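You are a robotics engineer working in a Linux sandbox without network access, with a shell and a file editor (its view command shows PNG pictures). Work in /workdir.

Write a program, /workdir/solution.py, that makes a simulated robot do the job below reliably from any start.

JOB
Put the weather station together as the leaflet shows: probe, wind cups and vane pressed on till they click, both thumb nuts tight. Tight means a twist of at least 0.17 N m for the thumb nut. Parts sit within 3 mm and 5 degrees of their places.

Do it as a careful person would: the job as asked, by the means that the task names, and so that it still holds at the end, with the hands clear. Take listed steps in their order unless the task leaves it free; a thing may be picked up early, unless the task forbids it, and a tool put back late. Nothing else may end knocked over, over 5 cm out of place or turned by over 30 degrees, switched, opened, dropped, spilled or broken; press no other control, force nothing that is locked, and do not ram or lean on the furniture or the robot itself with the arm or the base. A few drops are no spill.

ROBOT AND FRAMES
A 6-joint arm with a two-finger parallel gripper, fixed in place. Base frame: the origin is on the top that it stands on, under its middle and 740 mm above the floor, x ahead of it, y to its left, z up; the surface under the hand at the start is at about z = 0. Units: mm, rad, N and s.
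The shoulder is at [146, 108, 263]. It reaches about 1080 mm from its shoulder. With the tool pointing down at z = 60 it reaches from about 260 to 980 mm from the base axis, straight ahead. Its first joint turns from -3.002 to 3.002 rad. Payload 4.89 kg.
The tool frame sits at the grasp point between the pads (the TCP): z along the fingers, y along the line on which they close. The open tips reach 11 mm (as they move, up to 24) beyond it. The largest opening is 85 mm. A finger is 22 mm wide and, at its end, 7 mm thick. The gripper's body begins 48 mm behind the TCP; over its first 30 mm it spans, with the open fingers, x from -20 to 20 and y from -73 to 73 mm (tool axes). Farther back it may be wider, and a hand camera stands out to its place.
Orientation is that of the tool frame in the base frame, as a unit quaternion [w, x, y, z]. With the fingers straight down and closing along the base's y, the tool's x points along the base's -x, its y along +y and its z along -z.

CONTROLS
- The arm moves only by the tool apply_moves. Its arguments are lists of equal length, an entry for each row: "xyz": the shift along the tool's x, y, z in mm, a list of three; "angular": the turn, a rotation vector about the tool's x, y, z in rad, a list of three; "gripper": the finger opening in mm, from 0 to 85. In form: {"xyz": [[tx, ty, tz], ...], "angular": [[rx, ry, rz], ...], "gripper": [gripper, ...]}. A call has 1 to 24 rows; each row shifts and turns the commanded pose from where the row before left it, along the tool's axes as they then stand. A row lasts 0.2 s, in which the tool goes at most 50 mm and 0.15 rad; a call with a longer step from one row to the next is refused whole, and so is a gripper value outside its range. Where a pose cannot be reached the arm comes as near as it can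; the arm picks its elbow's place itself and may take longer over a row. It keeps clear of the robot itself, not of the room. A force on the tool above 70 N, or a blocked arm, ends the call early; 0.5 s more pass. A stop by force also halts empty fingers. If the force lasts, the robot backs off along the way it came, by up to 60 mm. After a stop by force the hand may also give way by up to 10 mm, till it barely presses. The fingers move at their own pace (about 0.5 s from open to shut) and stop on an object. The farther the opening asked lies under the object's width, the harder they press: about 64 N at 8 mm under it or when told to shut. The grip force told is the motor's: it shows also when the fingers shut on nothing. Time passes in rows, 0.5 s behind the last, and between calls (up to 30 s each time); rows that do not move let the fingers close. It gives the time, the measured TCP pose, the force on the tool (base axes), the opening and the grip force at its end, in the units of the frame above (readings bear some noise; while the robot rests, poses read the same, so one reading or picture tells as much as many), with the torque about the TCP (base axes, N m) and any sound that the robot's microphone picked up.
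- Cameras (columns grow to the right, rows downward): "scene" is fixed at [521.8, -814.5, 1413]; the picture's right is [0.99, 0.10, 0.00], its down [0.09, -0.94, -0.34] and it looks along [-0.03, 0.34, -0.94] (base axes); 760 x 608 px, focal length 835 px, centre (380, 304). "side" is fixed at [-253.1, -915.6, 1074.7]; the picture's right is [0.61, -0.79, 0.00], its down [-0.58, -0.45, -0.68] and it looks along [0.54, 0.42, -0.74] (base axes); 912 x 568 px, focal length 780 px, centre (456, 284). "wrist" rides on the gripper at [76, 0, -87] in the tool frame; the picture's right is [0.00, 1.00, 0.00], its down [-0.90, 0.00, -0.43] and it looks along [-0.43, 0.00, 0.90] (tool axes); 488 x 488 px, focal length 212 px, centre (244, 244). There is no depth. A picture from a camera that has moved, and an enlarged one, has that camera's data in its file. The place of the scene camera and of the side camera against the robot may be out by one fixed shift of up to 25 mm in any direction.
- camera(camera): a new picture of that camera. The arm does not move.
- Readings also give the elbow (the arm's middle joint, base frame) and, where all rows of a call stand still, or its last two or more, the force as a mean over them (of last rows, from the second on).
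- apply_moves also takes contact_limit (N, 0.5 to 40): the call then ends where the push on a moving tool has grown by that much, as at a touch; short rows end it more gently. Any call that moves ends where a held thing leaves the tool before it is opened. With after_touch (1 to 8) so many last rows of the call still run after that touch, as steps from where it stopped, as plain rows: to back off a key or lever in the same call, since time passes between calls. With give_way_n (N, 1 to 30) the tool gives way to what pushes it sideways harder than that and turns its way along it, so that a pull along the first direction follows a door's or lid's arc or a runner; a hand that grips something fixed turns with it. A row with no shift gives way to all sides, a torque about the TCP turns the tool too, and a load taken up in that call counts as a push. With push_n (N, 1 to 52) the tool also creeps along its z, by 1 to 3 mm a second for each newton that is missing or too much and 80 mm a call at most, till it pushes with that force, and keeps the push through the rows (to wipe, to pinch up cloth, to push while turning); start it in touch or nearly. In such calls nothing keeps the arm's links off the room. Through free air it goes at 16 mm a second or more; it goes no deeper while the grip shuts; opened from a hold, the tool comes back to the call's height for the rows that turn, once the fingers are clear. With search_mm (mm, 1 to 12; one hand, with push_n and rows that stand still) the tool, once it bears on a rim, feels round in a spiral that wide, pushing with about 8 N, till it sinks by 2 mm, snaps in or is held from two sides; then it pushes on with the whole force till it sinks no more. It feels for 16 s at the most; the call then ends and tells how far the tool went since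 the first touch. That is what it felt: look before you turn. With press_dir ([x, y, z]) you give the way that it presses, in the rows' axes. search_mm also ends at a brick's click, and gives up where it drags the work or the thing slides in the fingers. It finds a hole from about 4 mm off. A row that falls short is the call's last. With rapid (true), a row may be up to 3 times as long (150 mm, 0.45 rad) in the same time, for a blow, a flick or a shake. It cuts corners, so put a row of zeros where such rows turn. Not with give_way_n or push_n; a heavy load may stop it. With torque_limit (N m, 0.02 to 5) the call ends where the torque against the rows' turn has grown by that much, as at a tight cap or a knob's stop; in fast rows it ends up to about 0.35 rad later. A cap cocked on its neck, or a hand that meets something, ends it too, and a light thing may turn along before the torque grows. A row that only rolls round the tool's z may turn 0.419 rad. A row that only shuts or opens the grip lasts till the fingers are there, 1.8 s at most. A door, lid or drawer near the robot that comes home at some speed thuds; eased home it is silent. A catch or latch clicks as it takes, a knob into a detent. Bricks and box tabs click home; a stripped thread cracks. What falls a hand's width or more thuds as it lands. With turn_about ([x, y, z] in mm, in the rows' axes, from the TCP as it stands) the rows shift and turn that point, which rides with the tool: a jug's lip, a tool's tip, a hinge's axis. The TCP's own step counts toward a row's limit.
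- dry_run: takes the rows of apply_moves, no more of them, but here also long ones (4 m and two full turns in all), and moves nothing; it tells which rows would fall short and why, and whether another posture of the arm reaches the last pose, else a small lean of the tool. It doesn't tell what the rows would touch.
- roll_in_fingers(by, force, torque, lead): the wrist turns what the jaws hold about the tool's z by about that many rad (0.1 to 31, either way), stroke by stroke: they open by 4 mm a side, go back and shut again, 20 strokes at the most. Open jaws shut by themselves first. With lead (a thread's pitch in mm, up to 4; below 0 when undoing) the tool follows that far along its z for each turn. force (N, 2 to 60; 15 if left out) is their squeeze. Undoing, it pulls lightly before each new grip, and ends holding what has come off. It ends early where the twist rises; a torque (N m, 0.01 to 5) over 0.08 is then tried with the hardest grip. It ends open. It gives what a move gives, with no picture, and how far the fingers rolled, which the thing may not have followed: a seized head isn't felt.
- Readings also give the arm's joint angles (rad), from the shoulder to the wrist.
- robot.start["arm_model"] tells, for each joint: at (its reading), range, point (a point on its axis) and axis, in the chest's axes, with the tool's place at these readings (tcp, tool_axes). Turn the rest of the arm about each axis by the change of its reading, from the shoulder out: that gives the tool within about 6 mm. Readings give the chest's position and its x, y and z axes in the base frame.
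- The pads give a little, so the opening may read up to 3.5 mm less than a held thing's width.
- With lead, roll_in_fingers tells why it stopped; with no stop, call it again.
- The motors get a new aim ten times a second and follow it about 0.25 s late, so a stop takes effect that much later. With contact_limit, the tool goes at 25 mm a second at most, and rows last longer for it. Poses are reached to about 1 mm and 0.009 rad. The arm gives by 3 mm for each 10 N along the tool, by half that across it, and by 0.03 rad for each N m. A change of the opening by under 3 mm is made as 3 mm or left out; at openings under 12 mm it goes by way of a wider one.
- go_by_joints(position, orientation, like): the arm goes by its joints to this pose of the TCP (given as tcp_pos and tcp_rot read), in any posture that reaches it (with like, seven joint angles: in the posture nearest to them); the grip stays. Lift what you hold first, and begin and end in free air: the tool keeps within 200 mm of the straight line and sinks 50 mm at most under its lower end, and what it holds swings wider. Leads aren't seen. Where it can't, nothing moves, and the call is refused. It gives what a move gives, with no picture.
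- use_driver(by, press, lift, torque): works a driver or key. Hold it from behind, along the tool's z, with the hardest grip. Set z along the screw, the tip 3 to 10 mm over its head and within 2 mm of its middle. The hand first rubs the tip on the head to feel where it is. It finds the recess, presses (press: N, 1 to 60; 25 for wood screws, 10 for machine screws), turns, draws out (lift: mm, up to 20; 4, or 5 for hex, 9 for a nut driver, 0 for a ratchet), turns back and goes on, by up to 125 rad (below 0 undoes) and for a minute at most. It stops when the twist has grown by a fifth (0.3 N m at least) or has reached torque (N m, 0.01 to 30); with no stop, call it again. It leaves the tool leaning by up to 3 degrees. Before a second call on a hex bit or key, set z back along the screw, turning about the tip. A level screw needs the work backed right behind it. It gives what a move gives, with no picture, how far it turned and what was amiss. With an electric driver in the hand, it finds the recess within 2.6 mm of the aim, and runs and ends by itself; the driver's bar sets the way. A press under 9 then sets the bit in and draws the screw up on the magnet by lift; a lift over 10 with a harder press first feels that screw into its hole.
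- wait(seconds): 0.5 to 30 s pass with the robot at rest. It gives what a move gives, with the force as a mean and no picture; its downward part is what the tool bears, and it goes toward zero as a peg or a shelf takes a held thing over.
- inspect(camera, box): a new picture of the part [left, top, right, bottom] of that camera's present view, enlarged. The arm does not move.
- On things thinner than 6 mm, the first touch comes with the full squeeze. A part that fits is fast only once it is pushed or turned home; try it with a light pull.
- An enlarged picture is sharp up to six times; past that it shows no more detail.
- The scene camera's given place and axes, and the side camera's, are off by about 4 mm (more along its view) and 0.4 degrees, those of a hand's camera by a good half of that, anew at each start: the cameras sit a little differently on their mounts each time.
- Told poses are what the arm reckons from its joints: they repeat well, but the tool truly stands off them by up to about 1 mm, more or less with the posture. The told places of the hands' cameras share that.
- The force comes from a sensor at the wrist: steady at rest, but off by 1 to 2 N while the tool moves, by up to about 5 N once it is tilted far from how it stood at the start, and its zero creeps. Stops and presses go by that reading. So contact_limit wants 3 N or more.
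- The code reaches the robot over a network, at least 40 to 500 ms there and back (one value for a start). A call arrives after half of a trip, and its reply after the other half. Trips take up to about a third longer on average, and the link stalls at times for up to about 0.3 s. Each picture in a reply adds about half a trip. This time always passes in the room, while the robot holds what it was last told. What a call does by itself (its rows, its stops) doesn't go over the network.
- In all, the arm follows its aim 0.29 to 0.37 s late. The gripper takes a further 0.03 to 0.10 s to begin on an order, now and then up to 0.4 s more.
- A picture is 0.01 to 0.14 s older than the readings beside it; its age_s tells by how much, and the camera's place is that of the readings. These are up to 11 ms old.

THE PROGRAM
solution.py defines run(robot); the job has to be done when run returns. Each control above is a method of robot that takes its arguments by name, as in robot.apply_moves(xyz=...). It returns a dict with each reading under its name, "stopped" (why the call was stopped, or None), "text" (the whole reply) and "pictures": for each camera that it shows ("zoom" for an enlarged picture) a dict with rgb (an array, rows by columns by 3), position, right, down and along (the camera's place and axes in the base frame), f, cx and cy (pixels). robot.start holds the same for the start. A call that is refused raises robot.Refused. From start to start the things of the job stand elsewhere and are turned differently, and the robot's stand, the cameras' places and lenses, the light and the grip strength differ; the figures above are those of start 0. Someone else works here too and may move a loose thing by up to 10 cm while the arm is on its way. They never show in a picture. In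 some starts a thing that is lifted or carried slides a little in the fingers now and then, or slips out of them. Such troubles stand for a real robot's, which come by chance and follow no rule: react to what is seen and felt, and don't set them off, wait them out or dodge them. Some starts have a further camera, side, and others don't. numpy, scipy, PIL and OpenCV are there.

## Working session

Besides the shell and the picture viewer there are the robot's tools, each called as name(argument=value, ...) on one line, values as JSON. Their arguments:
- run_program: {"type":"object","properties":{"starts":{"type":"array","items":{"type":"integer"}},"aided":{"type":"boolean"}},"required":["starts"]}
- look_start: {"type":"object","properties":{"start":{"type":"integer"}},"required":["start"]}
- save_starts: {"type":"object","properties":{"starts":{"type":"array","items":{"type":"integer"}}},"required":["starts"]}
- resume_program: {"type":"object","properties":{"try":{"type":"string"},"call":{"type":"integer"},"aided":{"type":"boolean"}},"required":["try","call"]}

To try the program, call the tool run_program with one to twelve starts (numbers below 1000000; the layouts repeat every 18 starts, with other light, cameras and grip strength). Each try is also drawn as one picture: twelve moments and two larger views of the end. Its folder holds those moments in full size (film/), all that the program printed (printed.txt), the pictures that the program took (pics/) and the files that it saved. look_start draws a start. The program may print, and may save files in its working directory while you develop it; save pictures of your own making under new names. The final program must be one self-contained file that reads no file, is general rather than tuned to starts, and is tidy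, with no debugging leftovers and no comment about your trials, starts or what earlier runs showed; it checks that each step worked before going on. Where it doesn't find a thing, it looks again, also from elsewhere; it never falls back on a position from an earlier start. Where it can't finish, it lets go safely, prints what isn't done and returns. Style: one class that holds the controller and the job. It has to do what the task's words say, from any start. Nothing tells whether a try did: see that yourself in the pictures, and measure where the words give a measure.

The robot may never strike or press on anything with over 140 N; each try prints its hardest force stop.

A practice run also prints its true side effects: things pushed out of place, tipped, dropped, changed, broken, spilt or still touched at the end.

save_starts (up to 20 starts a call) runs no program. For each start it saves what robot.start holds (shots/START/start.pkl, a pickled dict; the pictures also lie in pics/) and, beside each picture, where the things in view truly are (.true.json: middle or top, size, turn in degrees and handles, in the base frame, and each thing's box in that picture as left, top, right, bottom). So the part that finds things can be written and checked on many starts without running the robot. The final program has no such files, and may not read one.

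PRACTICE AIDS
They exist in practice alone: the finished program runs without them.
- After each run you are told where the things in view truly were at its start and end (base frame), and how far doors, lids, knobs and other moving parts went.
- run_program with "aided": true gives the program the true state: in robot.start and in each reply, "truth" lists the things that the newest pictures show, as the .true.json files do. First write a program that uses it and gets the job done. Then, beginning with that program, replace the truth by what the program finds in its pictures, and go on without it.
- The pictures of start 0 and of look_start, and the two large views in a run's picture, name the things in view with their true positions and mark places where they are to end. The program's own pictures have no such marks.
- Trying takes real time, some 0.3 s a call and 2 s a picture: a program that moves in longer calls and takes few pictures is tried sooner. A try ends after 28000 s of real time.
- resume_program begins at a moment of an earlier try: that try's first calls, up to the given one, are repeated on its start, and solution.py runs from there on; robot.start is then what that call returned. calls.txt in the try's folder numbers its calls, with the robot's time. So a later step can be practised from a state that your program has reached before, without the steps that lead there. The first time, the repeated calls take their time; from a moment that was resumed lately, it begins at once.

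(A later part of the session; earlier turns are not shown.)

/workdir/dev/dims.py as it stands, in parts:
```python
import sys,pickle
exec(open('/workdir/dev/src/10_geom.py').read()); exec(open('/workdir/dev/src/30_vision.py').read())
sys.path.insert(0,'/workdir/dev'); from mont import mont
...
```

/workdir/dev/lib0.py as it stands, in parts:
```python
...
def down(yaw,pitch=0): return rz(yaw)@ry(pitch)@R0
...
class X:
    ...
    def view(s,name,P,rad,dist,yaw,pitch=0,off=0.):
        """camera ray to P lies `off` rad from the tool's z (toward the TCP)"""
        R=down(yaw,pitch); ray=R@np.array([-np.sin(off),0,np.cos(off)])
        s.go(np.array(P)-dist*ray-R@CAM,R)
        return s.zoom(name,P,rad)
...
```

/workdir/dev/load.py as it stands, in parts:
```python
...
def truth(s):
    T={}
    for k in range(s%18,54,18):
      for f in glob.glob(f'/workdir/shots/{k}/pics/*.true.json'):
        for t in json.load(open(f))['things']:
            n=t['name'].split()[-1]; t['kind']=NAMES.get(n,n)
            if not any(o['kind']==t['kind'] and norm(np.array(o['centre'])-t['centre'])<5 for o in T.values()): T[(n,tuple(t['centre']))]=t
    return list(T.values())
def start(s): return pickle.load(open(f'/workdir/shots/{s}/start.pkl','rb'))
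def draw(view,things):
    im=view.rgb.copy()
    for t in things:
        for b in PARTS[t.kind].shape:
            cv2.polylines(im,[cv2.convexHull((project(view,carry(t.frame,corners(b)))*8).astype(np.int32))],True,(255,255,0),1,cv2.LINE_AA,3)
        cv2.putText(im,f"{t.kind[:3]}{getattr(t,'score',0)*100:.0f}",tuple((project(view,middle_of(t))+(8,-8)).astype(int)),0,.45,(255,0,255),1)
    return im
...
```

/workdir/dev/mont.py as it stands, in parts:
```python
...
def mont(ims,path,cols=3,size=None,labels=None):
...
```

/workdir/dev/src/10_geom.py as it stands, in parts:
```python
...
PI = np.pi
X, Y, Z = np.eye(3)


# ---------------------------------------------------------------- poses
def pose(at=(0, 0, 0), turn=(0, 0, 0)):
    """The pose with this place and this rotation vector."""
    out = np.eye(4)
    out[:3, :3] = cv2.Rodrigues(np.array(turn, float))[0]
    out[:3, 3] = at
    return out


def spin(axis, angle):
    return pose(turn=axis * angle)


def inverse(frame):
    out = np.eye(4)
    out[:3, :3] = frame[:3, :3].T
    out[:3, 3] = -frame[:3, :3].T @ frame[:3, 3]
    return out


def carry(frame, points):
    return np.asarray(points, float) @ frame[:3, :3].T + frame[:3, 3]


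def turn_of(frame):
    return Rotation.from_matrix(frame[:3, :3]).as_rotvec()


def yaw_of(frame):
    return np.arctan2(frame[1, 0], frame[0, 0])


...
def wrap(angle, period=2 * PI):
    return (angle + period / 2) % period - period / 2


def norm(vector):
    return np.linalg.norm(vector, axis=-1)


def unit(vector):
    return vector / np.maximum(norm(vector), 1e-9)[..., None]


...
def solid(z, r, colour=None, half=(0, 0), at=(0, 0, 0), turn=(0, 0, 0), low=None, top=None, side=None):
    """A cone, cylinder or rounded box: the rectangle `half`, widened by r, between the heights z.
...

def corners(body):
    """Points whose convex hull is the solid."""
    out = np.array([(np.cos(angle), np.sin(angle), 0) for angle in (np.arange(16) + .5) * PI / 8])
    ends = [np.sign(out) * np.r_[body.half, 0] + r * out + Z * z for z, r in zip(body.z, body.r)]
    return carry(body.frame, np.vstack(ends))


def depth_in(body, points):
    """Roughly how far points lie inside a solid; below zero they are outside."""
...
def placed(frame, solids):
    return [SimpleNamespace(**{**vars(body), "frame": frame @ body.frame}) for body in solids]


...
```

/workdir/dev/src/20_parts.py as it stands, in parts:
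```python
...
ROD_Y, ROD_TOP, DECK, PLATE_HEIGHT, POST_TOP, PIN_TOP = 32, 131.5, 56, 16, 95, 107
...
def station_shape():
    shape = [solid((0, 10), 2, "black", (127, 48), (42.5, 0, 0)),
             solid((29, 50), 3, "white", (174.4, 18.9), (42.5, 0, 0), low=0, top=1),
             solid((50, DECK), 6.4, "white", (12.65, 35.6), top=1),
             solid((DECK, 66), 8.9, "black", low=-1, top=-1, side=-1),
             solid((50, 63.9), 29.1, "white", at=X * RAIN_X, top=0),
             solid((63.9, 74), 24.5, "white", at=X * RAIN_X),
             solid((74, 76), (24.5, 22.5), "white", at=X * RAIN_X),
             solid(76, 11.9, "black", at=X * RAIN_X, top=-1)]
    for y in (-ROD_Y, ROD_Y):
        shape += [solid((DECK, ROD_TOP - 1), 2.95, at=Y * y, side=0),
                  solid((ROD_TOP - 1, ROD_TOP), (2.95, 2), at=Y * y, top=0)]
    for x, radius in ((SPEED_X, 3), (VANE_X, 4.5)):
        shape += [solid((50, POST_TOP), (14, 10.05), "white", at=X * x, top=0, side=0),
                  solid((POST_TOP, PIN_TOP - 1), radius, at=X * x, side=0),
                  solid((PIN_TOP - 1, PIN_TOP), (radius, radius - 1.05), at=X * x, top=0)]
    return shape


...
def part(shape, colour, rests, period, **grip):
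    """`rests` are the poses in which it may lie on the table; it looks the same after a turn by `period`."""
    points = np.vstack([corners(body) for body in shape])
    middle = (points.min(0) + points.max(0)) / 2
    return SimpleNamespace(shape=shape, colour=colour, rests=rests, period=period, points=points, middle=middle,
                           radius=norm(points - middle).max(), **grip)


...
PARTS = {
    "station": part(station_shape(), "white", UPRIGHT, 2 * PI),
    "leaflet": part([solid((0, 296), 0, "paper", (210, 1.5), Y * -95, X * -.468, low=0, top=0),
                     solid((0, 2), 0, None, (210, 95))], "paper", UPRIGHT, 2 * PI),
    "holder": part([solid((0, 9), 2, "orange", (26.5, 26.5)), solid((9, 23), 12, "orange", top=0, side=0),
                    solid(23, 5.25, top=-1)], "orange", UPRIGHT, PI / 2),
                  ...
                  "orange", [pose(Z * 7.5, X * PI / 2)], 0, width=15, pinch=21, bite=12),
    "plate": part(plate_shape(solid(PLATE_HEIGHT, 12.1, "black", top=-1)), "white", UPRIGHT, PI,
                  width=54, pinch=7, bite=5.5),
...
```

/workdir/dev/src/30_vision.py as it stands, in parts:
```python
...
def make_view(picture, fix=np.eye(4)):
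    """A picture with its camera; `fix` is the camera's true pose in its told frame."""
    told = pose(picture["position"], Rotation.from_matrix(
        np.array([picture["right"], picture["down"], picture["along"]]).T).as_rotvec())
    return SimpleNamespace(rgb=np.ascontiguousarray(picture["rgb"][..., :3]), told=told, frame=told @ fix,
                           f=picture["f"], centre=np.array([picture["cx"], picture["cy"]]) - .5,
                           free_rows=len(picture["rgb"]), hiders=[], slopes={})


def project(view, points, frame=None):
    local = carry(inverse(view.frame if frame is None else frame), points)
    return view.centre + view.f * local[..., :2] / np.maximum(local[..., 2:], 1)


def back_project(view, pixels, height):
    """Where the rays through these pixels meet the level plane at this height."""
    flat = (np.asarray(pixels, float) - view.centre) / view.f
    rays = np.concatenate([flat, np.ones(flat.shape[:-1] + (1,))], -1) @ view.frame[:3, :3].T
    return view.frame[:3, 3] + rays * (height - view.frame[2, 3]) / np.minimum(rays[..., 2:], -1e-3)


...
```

View /workdir/start0/pics/000_scene.png

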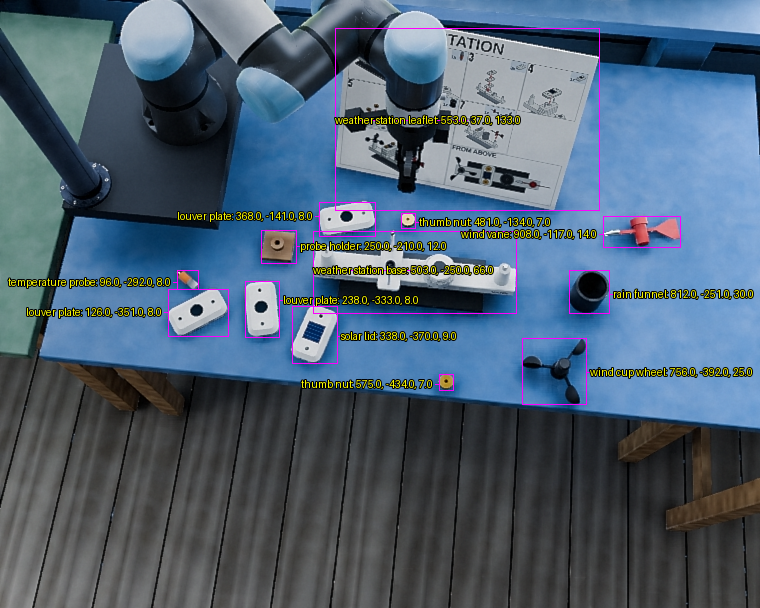

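View /workdir/start0/pics/000_wrist.png

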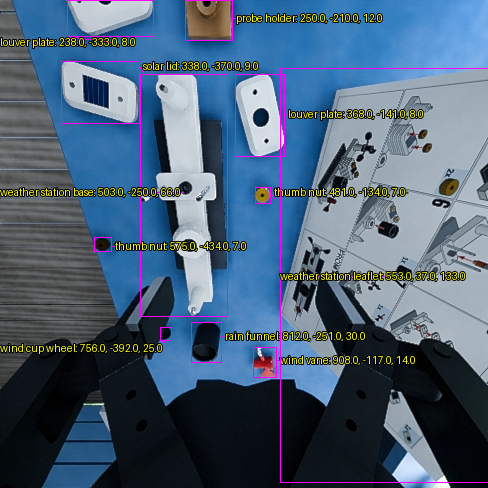

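```bash
cd /workdir && cat dev/mont.py dev/t_col.py && cat shots/0/pics/*scene*.true.json | head -c 3000; ls shots/0 shots/0/pics; python3 - <<'E'
exec(open('/workdir/dev/load.py').read())
mont([start(s)['pictures']['scene']['rgb'] for s in range(6)],'/workdir/dev/view/a.png',3,640)
E
```

```text
import sys,pickle,numpy as np,cv2
def mont(ims,path,cols=3,size=None,labels=None):
    if size: ims=[cv2.resize(i,(size,int(size*i.shape[0]/i.shape[1])),interpolation=cv2.INTER_AREA if size<i.shape[1] else cv2.INTER_CUBIC) for i in ims]
    h=max(i.shape[0] for i in ims); w=max(i.shape[1] for i in ims)
    rows=(len(ims)+cols-1)//cols
    M=np.zeros((rows*h,min(cols,len(ims))*w,3),np.uint8)
    for k,i in enumerate(ims):
        i=np.ascontiguousarray(i).copy()
        if labels: cv2.putText(i,str(labels[k]),(4,14),0,.5,(255,255,0),1)
        M[(k//cols)*h:(k//cols)*h+i.shape[0],(k%cols)*w:(k%cols)*w+i.shape[1]]=i
    cv2.imwrite(path,M[...,::-1])
if __name__=='__main__':
    L=pickle.load(open(sys.argv[1]+'/log.pkl','rb')); a,b=int(sys.argv[2]),int(sys.argv[3])
    idx=range(a,min(b,len(L)))
    mont([L[i]['rgb'] for i in idx],'/workdir/dev/view/a.png',int(sys.argv[4]) if len(sys.argv)>4 else 4,size=int(sys.argv[5]) if len(sys.argv)>5 else None,labels=[f"{i} {L[i]['name']}" for i in idx])
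    print(len(L))
exec(open('/workdir/dev/load.py').read())
def colim(rgb):
    m=colour_maps(rgb); im=np.full(rgb.shape,(0,90,0),np.uint8)
    for n,c in [('table',(40,90,200)),('paper',(150,150,150)),('white',(255,255,255)),('black',(0,0,0)),('red',(255,0,0)),('orange',(255,128,0)),('brass',(255,255,0))]: im[m[n]>.5]=c
    return im
if __name__=='__main__': mont([colim(start(s)['pictures'][sys.argv[1]]['rgb']) for s in eval(sys.argv[2])],'/workdir/dev/view/b.png',3,640)
{"time_s": 0.0, "things": [{"name": "weather station base", "centre": [503.0, -250.0, 66.0], "size": [355.0, 100.0, 131.0], "yaw": 0.0, "tilt": 0, "foot_top_z": [0.0, 131.0], "box": [313, 231, 516, 313]}, {"name": "louver plate", "centre": [368.0, -141.0, 8.0], "size": [54.0, 100.0, 16.0], "yaw": 107.0, "tilt": 0, "foot_top_z": [0.0, 16.0], "box": [319, 202, 375, 236]}, {"name": "louver plate", "centre": [238.0, -333.0, 8.0], "size": [54.0, 100.0, 16.0], "yaw": 13.0, "tilt": 0, "foot_top_z": [0.0, 16.0], "box": [245, 281, 279, 337]}, {"name": "louver plate", "centre": [126.0, -351.0, 8.0], "size": [54.0, 100.0, 16.0], "yaw": 126.0, "tilt": 0, "foot_top_z": [0.0, 16.0], "box": [168, 289, 228, 336]}, {"name": "solar lid", "centre": [338.0, -370.0, 9.0], "size": [54.0, 100.0, 18.0], "yaw": 165.0, "tilt": 0, "foot_top_z": [0.0, 18.0], "box": [292, 306, 337, 363]}, {"name": "rain funnel", "centre": [812.0, -251.0, 30.0], "size": [60.0, 60.0, 60.0], "yaw": 124.0, "tilt": 0, "foot_top_z": [0.0, 60.0], "box": [569, 270, 609, 313]}, {"name": "temperature probe", "centre": [96.0, -292.0, 8.0], "size": [15.0, 15.0, 46.0], "yaw": -34.0, "tilt": 90, "foot_top_z": [0.0, 15.0], "box": [177, 270, 198, 289]}, {"name": "thumb nut", "centre": [481.0, -134.0, 7.0], "size": [25.0, 25.0, 14.0], "yaw": -12.0, "tilt": 0, "foot_top_z":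 [0.0, 14.0], "box": [401, 213, 415, 228]}, {"name": "thumb nut", "centre": [575.0, -434.0, 7.0], "size": [25.0, 25.0, 14.0], "yaw": -162.0, "tilt": 0, "foot_top_z": [0.0, 14.0], "box": [439, 374, 453, 390]}, {"name": "wind cup wheel", "centre": [756.0, -392.0, 25.0], "size": [107.0, 119.0, 50.0], "yaw": 178.0, "tilt": 0, "foot_top_z": [0.0, 50.0], "box": [522, 338, 586, 404]}, {"name": "wind vane", "centre": [908.0, -117.0, 14.0], "size": [148.0, 31.0, 50.0], "yaw": 15.0, "tilt": 97, "foot_top_z": [-15.0, 42.0], "box": [603, 216, 680, 247]}, {"name": "weather station leaflet", "centre": [553.0, 37.0, 133.0], "size": [420.0, 193.0, 265.0], "yaw": -7.0, "tilt": 0, "foot_top_z": [0.0, 265.0], "box": [335, 28, 599, 210]}, {"name": "probe holder", "centre": [250.0, -210.0, 12.0], "size": [56.0, 56.0, 23.0], "yaw": 0.0, "tilt": 0, "foot_top_z": [0.0, 23.0], "box": [261, 230, 296, 263]}]}shots/0:
pics
start.pkl

shots/0/pics:
000_scene.json
000_scene.png
000_scene.true.json
000_side.json
000_side.png
000_side.true.json
000_wrist.json
000_wrist.png
000_wrist.true.json
```

View /workdir/dev/view/a.png

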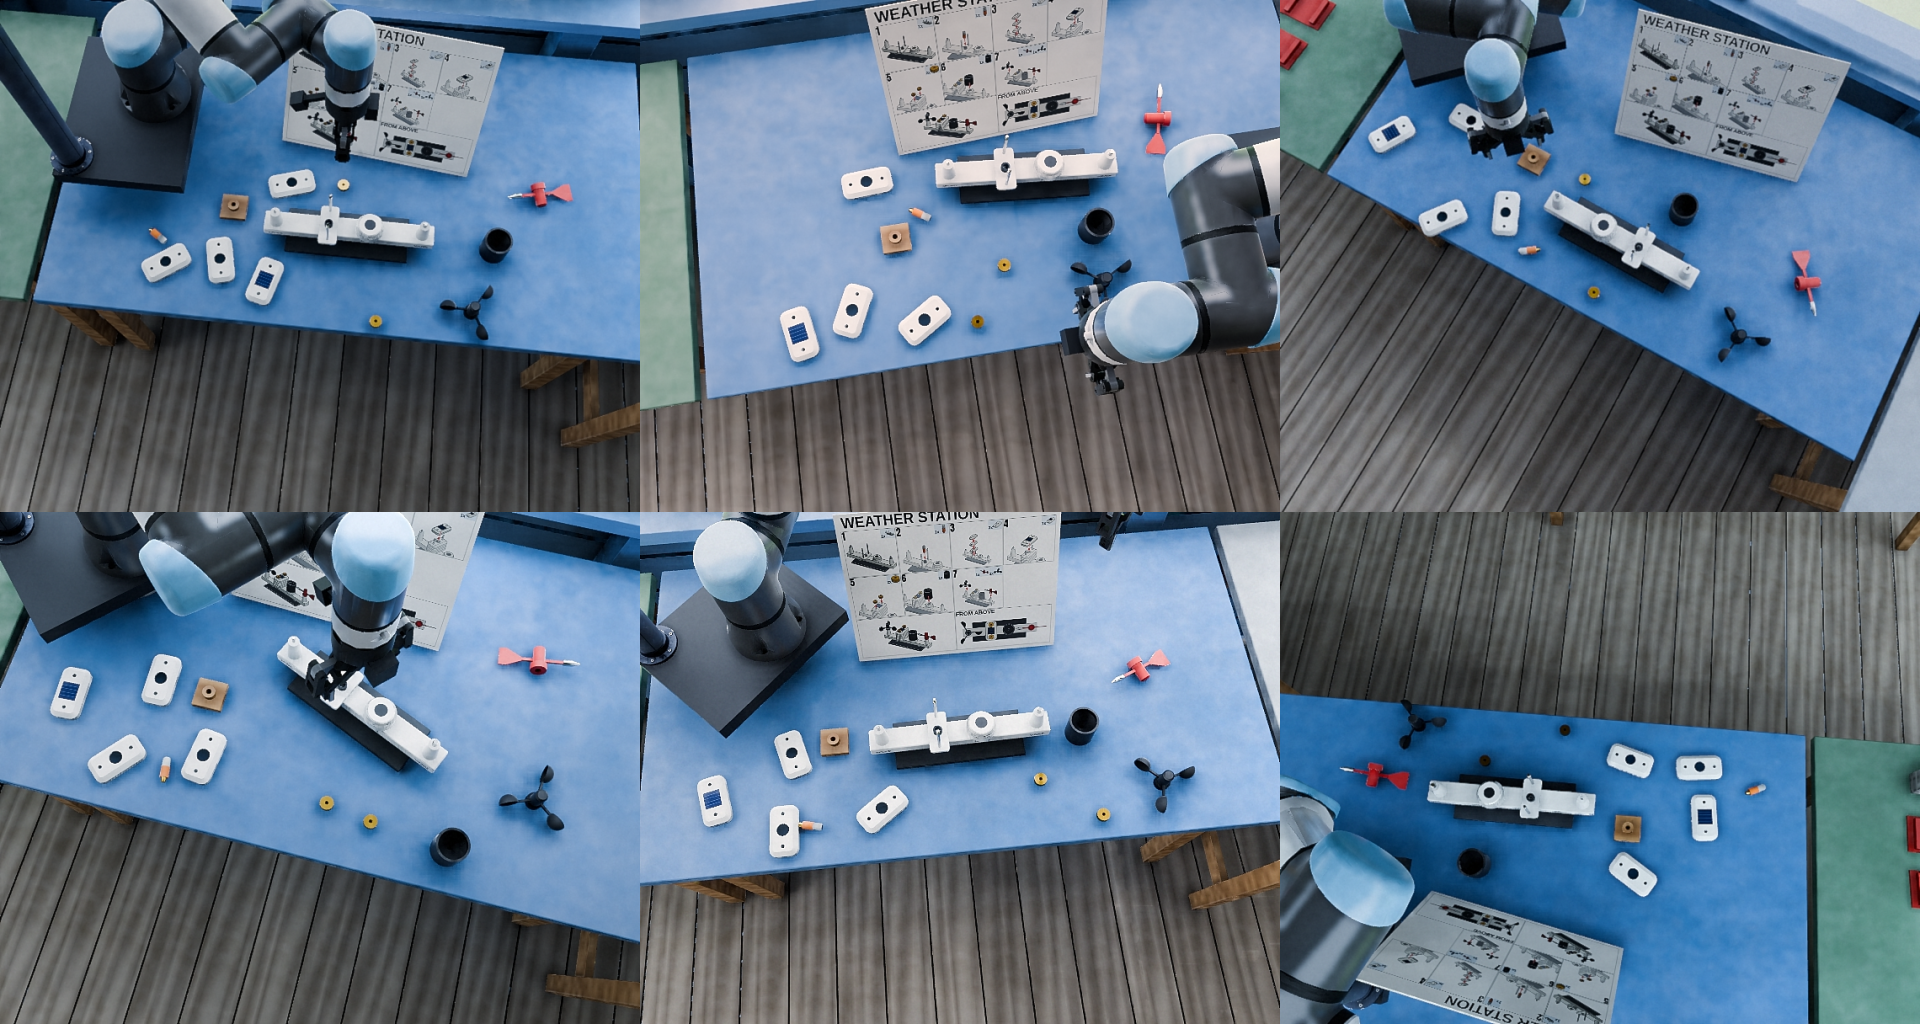

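```bash
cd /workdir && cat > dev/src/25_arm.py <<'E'


# ---------------------------------------------------------------- the robot

SHOULDER = np.array([60., 0, 263])
JOINT_LOW = np.array([-2.967, -1.658, .035, -1.152, -2.967, -3.054])
JOINT_HIGH = np.array([2.967, 1.955, 2.862, 4.765, 2.967, 3.054])
DOWN = spin(Y, PI)
CAMERA = pose((76, 0, -87)) @ spin(Y, -.445) @ spin(Z, PI / 2)
STAND = [solid((0, 100), 0, half=(139, 170), at=(19, -45, 0)), solid((100, 330), 72, at=X * 60),
         solid((100, 1000), 38, at=(-90, -172, 0))]


def links(joints):
    """The frames of the arm's links, the tool's last."""
    upper = pose(SHOULDER, Z * joints[0]) @ spin(Y, joints[1])
    fore = upper @ pose(Z * 425, Y * joints[2])
    wrist = fore @ pose((0, 134, 392), -Y * joints[3])
    hand = wrist @ pose(X * 100, -X * (joints[4] - PI / 2))
    return upper, fore, wrist, hand, hand @ pose(Z * -242, Y * PI) @ spin(Z, joints[5])


def joints_for(tool):
    """The joint angles that give this pose in the working posture, or None."""
    centre = tool[:3, 3] - 242 * tool[:3, 2] - SHOULDER
    if norm(centre[:2]) < 180:
        return None
    swing = np.arctan2(centre[1], centre[0]) - np.arcsin(134 / norm(centre[:2]))
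    back = spin(Z, -swing)
    along, centre = carry(back, tool[:3, 2]), carry(back, centre)
    pitch = np.arctan2(-along[0], -along[2])
    ahead, up = centre[0] - 100 * np.cos(pitch), centre[2] + 100 * np.sin(pitch)
    bend = (ahead ** 2 + up ** 2 - 425 ** 2 - 392 ** 2) / (2 * 425 * 392)
    if abs(bend) > np.cos(.16):
        return None
    elbow = np.arccos(bend)
    lift = np.arctan2(ahead, up) - np.arctan2(392 * np.sin(elbow), 425 + 392 * bend)
    joints = np.array([swing, lift, elbow, lift + elbow - pitch, PI / 2 - np.arcsin(along[1]), 0])
    joints[5] = yaw_of(inverse(links(joints)[-1]) @ tool)
    return joints if (joints > JOINT_LOW + .05).all() and (joints < JOINT_HIGH - .05).all() else None


def tip_reach(opening):
    """How far the finger tips stand beyond the TCP."""
    return 24.1 - 13 * (abs(opening - 10) / 75) ** 2.3


def balls(start, end, radius, count):
    return np.c_[np.linspace(start, end, count), np.linspace(*np.broadcast_to(radius, 2), count)]


def moved(frame, spheres):
    return np.c_[carry(frame, spheres[:, :3]), spheres[:, 3]]


def hand_balls(opening):
    """Balls (x, y, z, radius) that fill the fingers, the gripper's body and the camera, in the tool frame."""
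    gap, tip = opening / 2, tip_reach(opening)
    half = [balls((x, gap + 3.5, tip - 3), (x, gap + 6, tip - 36), (3.8, 6), 6) for x in (-8, 0, 8)]
    half += [balls((x, gap + 12, tip - 44), (x, 48 + gap / 4, -66), (13, 16), 4) for x in (-5, 5)]
    half = np.vstack(half + [balls((0, 25, -66), (0, 25, -66), 22, 1)])
    return np.vstack([half, half * (1, -1, 1, 1), balls(Z * -95, Z * -150, 42, 3),
                      balls((-40, 0, -106), (-40, 0, -82), 21, 2), balls((50, 0, -112), (50, 0, -112), 24, 1),
                      balls((82, -12, -99), (82, 12, -99), 24, 3)])


def arm_balls(joints):
    """Balls that fill the arm's links, in the base frame."""
    upper, fore, wrist, hand, _ = links(joints)
    return np.vstack([moved(upper, balls(Y * 138, (0, 138, 425), 66, 8)), moved(fore, balls(Y * 7, (0, 7, 392), (62, 48), 9)),
                      moved(wrist, balls(Y * -160, Y * 15, 46, 5)), moved(wrist, balls(X * -30, X * 100, 46, 4)),
                      moved(hand, balls(Z * 20, Z * -70, 44, 3))])


def clearance(spheres, solids):
    """The narrowest gap between these balls and these solids."""
    return min(((-depth_in(body, spheres[:, :3]) - spheres[:, 3]).min() for body in solids), default=999.)
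E
cat > dev/t_arm.py <<'E'
exec(open('/workdir/dev/load.py').read())
ims=[]
for s in range(6):
    S=start(s); q=np.delete(S['joint angles'],2); T=links(q)[-1]
    print(np.round(T[:3,3]-S['tcp_pos'],1), np.round(joints_for(T)-q,3))
    v=make_view(S['pictures']['scene']); im=v.rgb.copy()
    w=make_view(S['pictures']['wrist']); print(np.round((inverse(T@CAMERA)@w.told)[:3,3],1), np.round(turn_of(inverse(T@CAMERA)@w.told),3))
    B=np.vstack([arm_balls(q),moved(T,hand_balls(85))])
    for b,p in zip(B,project(v,B[:,:3])): cv2.circle(im,tuple(p.astype(int)),int(b[3]*v.f/norm(b[:3]-v.frame[:3,3])),(255,255,0),1)
    for b in STAND: cv2.polylines(im,[cv2.convexHull(project(v,corners(b)).astype(np.int32))],True,(255,0,255),1)
    ims.append(im)
mont(ims,'/workdir/dev/view/a.png',3,600)
for k in range(300):
    q=np.random.uniform([-2,-.5,.4,.5,.7,-2.9],[2,1.2,2.5,3,2.4,2.9]); j=joints_for(links(q)[-1])
    if j is not None and abs(j-q).max()>1e-4: print('diff',np.round(q,2),np.round(j,2)); break
E
python3 dev/t_arm.py
```

```text
[-0.1  0.1  0.3] [-0. -0.  0.  0.  0.  0.]
[-0.5  0.9  0.6] [0.001 0.    0.002]
[ 0.4  0.7 -0. ] [0. 0. 0. 0. 0. 0.]
[ 0.1  0.1 -0.1] [0.002 0.    0.   ]
[0.1 0.5 0.1] [ 0. -0.  0.  0.  0.  0.]
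[ 0.5  0.3 -0.1] [-0.     0.     0.001]
[0.2 0.3 0.4] [-0.  0.  0.  0.  0. -0.]
[-0.6  0.6  0.7] [ 0.001 -0.001 -0.001]
[ 0.2 -0.1 -0.4] [0. 0. 0. 0. 0. 0.]
[-0.8 -0.  -0.8] [-0.     0.    -0.001]
[ 0.4 -0.2  0.2] [ 0.  0. -0.  0.  0.  0.]
[0.1 0.5 0.3] [-0.     0.     0.002]
diff [-0.23 -0.48  0.77  2.76  0.83 -2.56] [1.52 0.01 0.61 2.97 2.18 2.51]
```

View /workdir/dev/view/a.png

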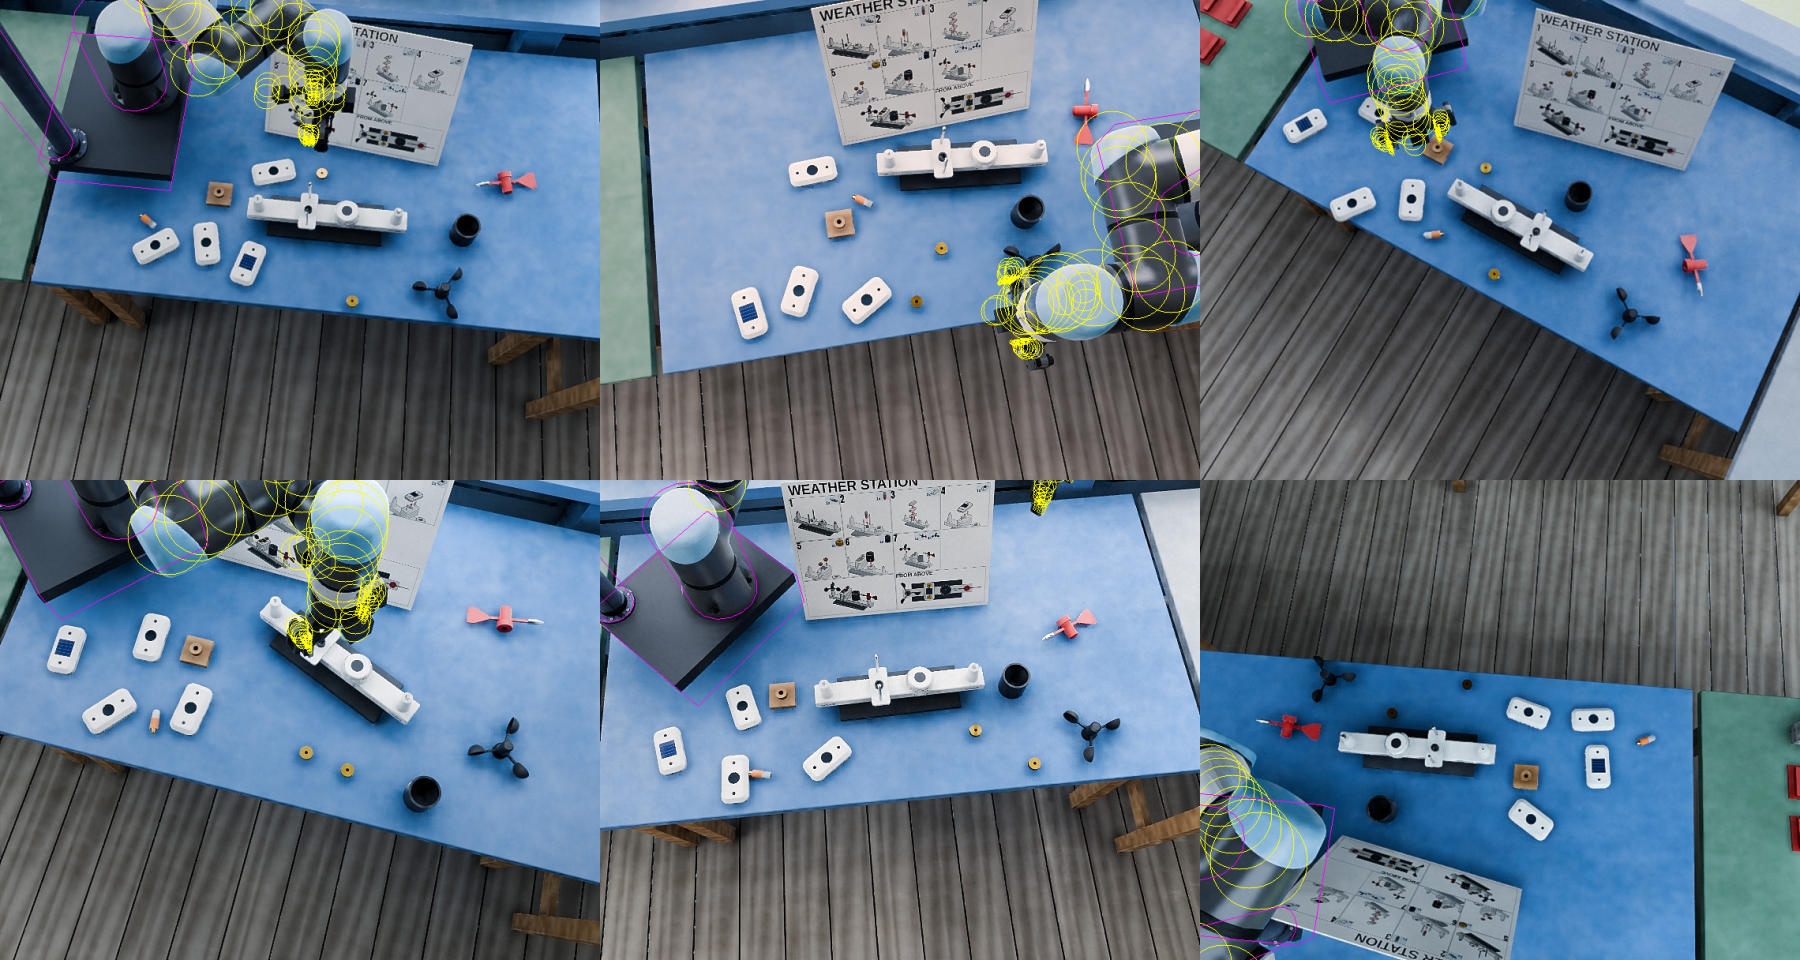

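```bash
cd /workdir && python3 - <<'E'
import re
p='dev/src/10_geom.py'; s=open(p).read()
s=s.replace('''def corners(body):
    """Points whose convex hull is the solid."""
    out = np.array([(np.cos(angle), np.sin(angle), 0) for angle in (np.arange(16) + .5) * PI / 8])
    ends = [np.sign(out) * np.r_[body.half, 0] + r * out + Z * z for z, r in zip(body.z, body.r)]
    return carry(body.frame, np.vstack(ends))
''','''def corners(body):
    """Points whose convex hull is the solid."""
    ends = [np.sign(COMPASS) * np.append(body.half, 0) + r * COMPASS + Z * z for z, r in zip(body.z, body.r)]
    return carry(body.frame, np.vstack(ends))
''').replace("X, Y, Z = np.eye(3)\n","X, Y, Z = np.eye(3)\nCOMPASS = np.array([(np.cos(angle), np.sin(angle), 0) for angle in (np.arange(16) + .5) * PI / 8])\n")
open(p,'w').write(s)
p='dev/src/20_parts.py'; s=open(p).read()
s=s.replace('''    points = np.vstack([corners(body) for body in shape])
    middle = (points.min(0) + points.max(0)) / 2
    return SimpleNamespace(shape=shape, colour=colour, rests=rests, period=period, points=points, middle=middle,
                           radius=norm(points - middle).max(), **grip)
''','''    hulls = np.array([corners(body) for body in shape])
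    points = hulls.reshape(-1, 3)
    middle = (points.min(0) + points.max(0)) / 2 * (1 if period == 2 * PI else Z)
    return SimpleNamespace(shape=shape, colour=colour, rests=rests, period=period, hulls=hulls, points=points,
                           middle=middle, radius=norm(points - middle).max(), **grip)
''')
s=s.replace('''[solid((0, 296), 0, "paper", (210, 1.5), Y * -95, X * -.468, low=0, top=0),
                     solid((0, 2), 0, None, (210, 95))]''','''[solid((-3, 0), 0, "paper", (210, 148), (0, -29, 132.5), X * 1.103, top=0),
                     solid((0, 2), 0, None, (200, 85))]''')
s=s.replace('solid(76, 11.9, "black"','solid(76, 11.9, "dark"').replace('solid((DECK, 66), 8.9, "black"','solid((DECK, 66), 8.9, "dark"').replace('solid(PLATE_HEIGHT, 12.1, "black"','solid(PLATE_HEIGHT, 12.1, "bore"').replace('solid((0, 10), 2, "black", (127','solid((0, 10), 2, "dark", (127')
open(p,'w').write(s)
p='dev/src/30_vision.py'; s=open(p).read()
s=s.replace("free_rows=len(picture[\"rgb\"]), hiders=[], slopes={})","shown=np.ones(picture[\"rgb\"].shape[:2], np.float32), hiders=[], slopes={})")
open(p,'w').write(s)
E
cat > dev/src/40_detect.py <<'E'


# ---------------------------------------------------------------- finding things by colour and outline

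def blank_out(view, spheres, solids):
    """Marks the pixels that these balls and solids cover as showing nothing of use."""
    for ball, pixel in zip(spheres, project(view, spheres[:, :3])):
        depth = (ball[:3] - view.frame[:3, 3]) @ view.frame[:3, 2]
        if depth > ball[3]:
            cv2.circle(view.shown, tuple(pixel.astype(int)), int(ball[3] * view.f / depth), 0, -1)
    for body in solids:
        if carry(inverse(view.frame), corners(body))[:, 2].min() > 30:
            cv2.fillConvexPoly(view.shown, cv2.convexHull(project(view, corners(body)).astype(np.int32)), 0)


def colour_maps(view):
    """Which pixels have each of the parts' colours, judged against the blue table round them."""
    image = cv2.GaussianBlur(view.rgb.astype(np.float32), (0, 0), .6) + 6
    red, green, blue = cv2.split(image)
    warmth, hue = (red - blue) / (red + blue), (green - blue) / np.maximum(red - blue, 1)
    bare = (warmth < -.16) & (blue > green) & (view.shown > 0)
    if bare.mean() < .01:
        bare = warmth <= np.percentile(warmth, 5)
    bare &= blue > .6 * np.percentile(blue[bare], 60)
    usual = np.median(image[bare], 0)
    for _ in range(3):
        weight = bare.astype(np.float32)
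        table = ((cv2.blur(image * weight[..., None], (81, 81)) + .02 * usual)
                 / (cv2.blur(weight, (81, 81))[..., None] + .02))
        redder, greener, light = cv2.split(image / table)
        tint = np.log(redder / light)
        bare = (tint < .14) & (warmth < -.08) & (light > .65) & (view.shown > 0)
    grey = (warmth > -.22) & (warmth < .07) & (tint > .17)
    white = grey & (greener > 1.15)
    black = (light < .52) & (warmth < .1) & (red < .42 * table[..., 2])
    maps = {"shown": view.shown > 0, "table": (tint < .2) & (warmth < -.08) & ~black, "black": black, "white": white,
            "dark": ~white & (light < .9), "bore": ~white & (light < .7), "paper": grey & (red > .42 * table[..., 2]),
            "steel": (warmth < .1) & (tint > .15), "cell": ~white & (warmth < -.08),
            "red": (warmth > .12) & (hue < .17), "orange": (warmth > .06) & (hue > .17) & (hue < .62),
            "brass": (warmth > .045) & (hue > .55) & (hue < 1.6)}
    return {name: mask * view.shown for name, mask in maps.items()}


def overhead(view, maps, centre, radius, pixel):
    """The colour maps as a camera at the same place would see them looking straight down."""
    eye = view.frame[:3, 3]
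    size = int(2 * radius / pixel)
    top = SimpleNamespace(frame=pose(eye, X * PI), f=eye[2] / pixel, pixel=pixel,
                          centre=size / 2 + (eye[:2] - centre[:2]) * (1, -1) / pixel)
    ground = back_project(top, np.stack(np.meshgrid(np.arange(size), np.arange(size)), -1), 0)
    source = project(view, ground).astype(np.float32)
    blur = max(.3, .4 * pixel * view.f / norm(eye - centre))
    top.maps = {name: cv2.remap(cv2.GaussianBlur(mask, (0, 0), blur), source, None, cv2.INTER_LINEAR)
                for name, mask in maps.items()}
    return top


def template(top, kind, frame):
    """The regions of each colour that a part covers, and the table round it; with their upper left pixel."""
    shape = PARTS[kind].shape
    hulls = carry(frame, PARTS[kind].hulls)
    outlines = project(top, hulls)
    ring = int(np.clip(PARTS[kind].radius / 7, 7, 30) / top.pixel)
    low = np.floor(outlines.min((0, 1))).astype(int) - ring - 2
    high = np.ceil(outlines.max((0, 1))).astype(int) + ring + 3
    names = sorted({body.colour for body in shape if body.colour})
    canvas = np.zeros(np.minimum(high - low, 400)[::-1], np.uint8)
    for k in np.argsort(hulls[..., 2].max(1).round(1), kind="stable"):
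        label = 2 + names.index(shape[k].colour) if shape[k].colour else 1
        cv2.fillConvexPoly(canvas, cv2.convexHull(((outlines[k] - low) * 16).astype(np.int32)), label, shift=4)
    away = cv2.distanceTransform((canvas == 0).astype(np.uint8), cv2.DIST_L2, 3)
    regions = {name: canvas == 2 + k for k, name in enumerate(names)}
    regions["table"] = (away > 0) & (away <= ring)
    return {name: mask.astype(np.float32) for name, mask in regions.items() if mask.any()}, low


def slide_template(top, kind, frame, reach):
    """The best score of a part shifted by up to `reach` mm on the table, and its pose there."""
    regions, low = template(top, kind, frame)
    colour, span = PARTS[kind].colour, int(reach / top.pixel) + 1
    if colour not in regions or "table" not in regions:
        return 0., frame
    size = tuple(int(n) + 2 * span for n in regions["table"].shape[::-1])

    def share(name, region):
        window = cv2.warpAffine(top.maps[name], np.c_[np.eye(2), span - low], size)
        return np.clip(cv2.matchTemplate(window, region, cv2.TM_CCORR) / region.sum(), 0, 1)

    ring = regions.pop("table")
    shown = np.maximum(share("shown", ring), .5)
    score = np.minimum(share("table", ring) / shown / .6, 1) * (1 - np.minimum(share(colour, ring) / shown, 1))
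    for name, region in regions.items():
        shown = share("shown", region)
        agrees = share(name, region) / np.maximum(shown, .6)
        score = score * (agrees * (.85 + .15 * shown) if name == colour else .3 + .7 * agrees)
    row, column = np.unravel_index(score.argmax(), score.shape)
    shift = np.array([column - span, span - row, 0]) * top.pixel
    return score[row, column], pose(shift * (1 - carry(frame, PARTS[kind].middle)[2] / top.frame[2, 3])) @ frame


def seeds(top, kind, count):
    """Places where the part's colour is dense and there is table round it."""
    model = PARTS[kind]
    size = int(model.radius / top.pixel) | 1
    lure = cv2.GaussianBlur(top.maps[model.colour], (0, 0), size / 2.5)
    lure *= cv2.blur(top.maps["table"], (3 * size, 3 * size)) ** (1 if kind == "leaflet" else 3)
    for _ in range(count):
        _, best, _, spot = cv2.minMaxLoc(lure)
        if best < .012:
            return
        yield back_project(top, spot, carry(model.rests[0], model.middle)[2])
        cv2.circle(lure, spot, size, 0, -1)


def best_pose(top, kind, spot, suits):
    """The score and pose of the best way in which a part can lie near this spot."""
    model = PARTS[kind]

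    def turned(frame, angle):
        pivot = pose(carry(frame, model.middle))
        return pivot @ spin(Z, angle) @ inverse(pivot) @ frame

    def best_of(frames, reach):
        return max((slide_template(top, kind, frame, reach) for frame in frames if suits(frame)),
                   key=lambda result: result[0], default=(0, None))

    frames = []
    for rest in model.rests:
        start = pose((spot - carry(rest, model.middle)) * (1, 1, 0)) @ rest
        period = model.period if rest[2, 2] > .99 else 2 * PI
        frames += [turned(start, angle) for angle in np.arange(0, max(period, .1), PI / 12)]
    score, frame = best_of(frames, .6 * model.radius)
    for step in (.09, .03):
        if score > .2 and len(frames) > 1:
            score, frame = best_of([turned(frame, k * step) for k in range(-2, 3)], 2 * step * model.radius)
    return score, frame


def middle_of(thing):
    return carry(thing.frame, PARTS[thing.kind].middle)


def overlap(a, b):
    """Whether two sightings are too close to be of different things."""
    small, large = sorted((a, b), key=lambda thing: PARTS[thing.kind].radius)
    if PARTS[small.kind].radius > .9 * PARTS[large.kind].radius:
        return norm(middle_of(a) - middle_of(b)) < .6 * PARTS[small.kind].radius + 8
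    column = carry(inverse(large.frame), middle_of(small) * (1, 1, 0) + np.arange(1, 260, 3)[:, None] * Z)
    return any(depth_in(body, column).max() > 0 for body in PARTS[large.kind].shape)


def detect(view, kinds, centre, radius, suits=lambda frame: True):
    """The things of these kinds that a view shows within `radius` of a point, best first."""
    maps, tops, found, kept = colour_maps(view), {}, [], []
    for kind in kinds:
        pixel = {"leaflet": 8, "station": 4}.get(kind, 2.5 if PARTS[kind].radius > 40 else 1.5)
        if pixel not in tops:
            tops[pixel] = overhead(view, maps, centre, radius + 50 * pixel, pixel)
        for spot in seeds(tops[pixel], kind, 9 if PARTS[kind].colour in ("white", "black") else 5):
            if norm((spot - centre)[:2]) < radius + PARTS[kind].radius:
                score, frame = best_pose(tops[pixel], kind, spot, suits)
                if score > .3:
                    found.append(SimpleNamespace(kind=kind, frame=frame, score=score))
    for thing in sorted(found, key=lambda thing: -thing.score):
        if not any(overlap(thing, other) for other in kept):
            kept.append(thing)
    return [thing for thing in kept if norm((middle_of(thing) - centre)[:2]) < radius]
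E
cat > dev/t_det.py <<'E'
exec(open('/workdir/dev/load.py').read())
cam=sys.argv[1]; ims=[]
for s in eval(sys.argv[2]):
    S=start(s)
    if cam not in S['pictures']: continue
    v=make_view(S['pictures'][cam]); t0=time.time(); q=np.delete(S['joint angles'],2)
    B=np.vstack([arm_balls(q),moved(links(q)[-1],hand_balls(85))])
    blank_out(v,B+(0,0,0,15),STAND)
    st=detect(v,['station'],np.array([60.,0,0]),1100)
    if not st: print(s,'no station'); continue
    c=middle_of(st[0]); T=truth(s)
    lf=detect(v,['leaflet'],c,600,lambda f: unit((c-f[:3,3])[:2])@-f[:2,1]>.5)[:1]
    blank_out(v,np.zeros((0,4)),[b for t in st[:1]+lf for b in placed(t.frame,PARTS[t.kind].shape[:1 if t.kind=='leaflet' else 99])])
    ps=detect(v,[k for k in PARTS if k not in('station','leaflet')],c,750)
    off=c-np.array([t for t in T if t['kind']=='station'][0]['centre']); off[2]=0
    out=[];used=set()
    for th in st+lf+ps:
        m=[(norm(((th.frame[:3,3] if th.kind=='leaflet' else middle_of(th))-off-t['centre'])[:2]),i) for i,t in enumerate(T) if t['kind']==th.kind]
        if m and min(m)[0]<45:
            i=min(m)[1]; used.add(i); dy=np.degrees(wrap(yaw_of(th.frame)-np.radians(T[i]['yaw']+(90 if th.kind=='probe' else 0)),PARTS[th.kind].period or 2*PI)) if th.kind not in('nut','funnel') else 0
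            if th.score<.55 or min(m)[0]>(22 if th.kind!='wheel' else 30) or abs(dy)>6: out.append(f"{th.kind}{th.score:.2f}/d{min(m)[0]:.0f}/a{dy:.0f}")
        else: out.append(f"FP:{th.kind}{th.score:.2f}")
    print(s,f'{time.time()-t0:.1f}s',' '.join(out),'MISS',[t['kind'] for i,t in enumerate(T) if i not in used])
    ims.append(draw(v,st+lf+ps))
mont(ims[:6],'/workdir/dev/view/a.png',3,600)
E
python3 dev/t_det.py scene "range(18)"
```

```text
0 6.4s FP:station0.34 FP:funnel0.51 FP:vane0.49 FP:wheel0.44 FP:lid0.39 FP:wheel0.37 FP:wheel0.35 MISS []
1 4.6s FP:wheel0.43 FP:funnel0.41 FP:wheel0.41 FP:funnel0.40 FP:wheel0.37 FP:wheel0.35 FP:funnel0.33 FP:lid0.33 FP:lid0.31 FP:funnel0.31 FP:funnel0.31 MISS ['wheel', 'vane']
2 5.9s FP:leaflet0.75 FP:plate0.78 probe0.68/d3/a-6 holder0.54/d6/a-45 FP:vane0.50 FP:lid0.45 FP:wheel0.35 FP:wheel0.34 FP:wheel0.33 FP:lid0.32 FP:wheel0.31 MISS ['plate', 'lid']
3 5.5s FP:leaflet0.49 probe0.73/d2/a7 FP:vane0.50 FP:funnel0.47 FP:wheel0.35 MISS ['leaflet']
4 7.0s FP:station0.38 FP:holder0.81 FP:vane0.43 FP:lid0.37 FP:wheel0.37 FP:wheel0.31 MISS []
5 6.5s FP:plate0.81 FP:vane0.58 nut0.53/d3/a0 nut0.44/d3/a0 FP:wheel0.37 FP:lid0.34 FP:wheel0.34 FP:lid0.31 MISS ['lid']
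6 6.1s FP:station0.42 FP:funnel0.45 FP:funnel0.44 FP:wheel0.40 FP:wheel0.36 FP:wheel0.35 MISS []
7 7.2s FP:plate0.79 FP:vane0.58 FP:wheel0.39 FP:wheel0.38 FP:wheel0.38 FP:funnel0.36 FP:lid0.35 FP:funnel0.35 FP:wheel0.34 FP:funnel0.31 FP:wheel0.31 FP:lid0.30 MISS ['lid']
8 5.9s FP:vane0.60 plate0.51/d2/a5 FP:lid0.37 FP:lid0.37 FP:wheel0.35 FP:lid0.31 FP:wheel0.30 MISS ['plate']
9 5.9s FP:holder0.79 FP:vane0.57 nut0.47/d4/a0 FP:wheel0.41 FP:wheel0.39 FP:wheel0.36 wheel0.34/d40/a-47 MISS ['probe']
10 5.8s FP:station0.31 FP:plate0.77 probe0.76/d5/a-89 FP:vane0.60 FP:funnel0.43 FP:wheel0.36 FP:wheel0.35 FP:wheel0.33 FP:wheel0.32 FP:wheel0.32 FP:lid0.31 MISS ['plate', 'lid']
11 6.0s FP:plate0.76 FP:vane0.49 FP:lid0.43 FP:wheel0.39 FP:funnel0.37 FP:wheel0.36 FP:wheel0.34 FP:lid0.31 FP:funnel0.31 FP:holder0.30 FP:holder0.30 MISS ['plate', 'lid', 'holder']
12 6.5s FP:station0.31 FP:vane0.58 wheel0.39/d41/a-53 FP:wheel0.37 FP:wheel0.37 FP:lid0.31 MISS []
13 6.7s FP:station0.30 leaflet0.83/d9/a7 FP:plate0.78 FP:vane0.55 FP:lid0.41 FP:wheel0.39 FP:wheel0.39 FP:funnel0.37 FP:wheel0.37 MISS ['lid', 'probe', 'holder']
14 6.1s FP:leaflet0.69 FP:vane0.48 FP:lid0.36 wheel0.35/d36/a56 FP:wheel0.33 FP:lid0.32 FP:funnel0.32 FP:funnel0.31 FP:lid0.30 MISS []
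15 6.5s FP:holder0.74 FP:vane0.49 FP:funnel0.44 FP:funnel0.40 FP:wheel0.37 FP:wheel0.32 FP:wheel0.32 FP:funnel0.32 FP:wheel0.31 FP:wheel0.31 MISS ['funnel']
16 7.0s FP:station0.37 FP:leaflet0.59 FP:vane0.56 nut0.44/d2/a0 MISS ['leaflet']
17 7.5s FP:plate0.78 FP:vane0.53 FP:funnel0.45 FP:wheel0.41 FP:funnel0.37 FP:lid0.37 FP:wheel0.35 FP:funnel0.33 FP:wheel0.33 FP:wheel0.31 MISS ['lid']
```

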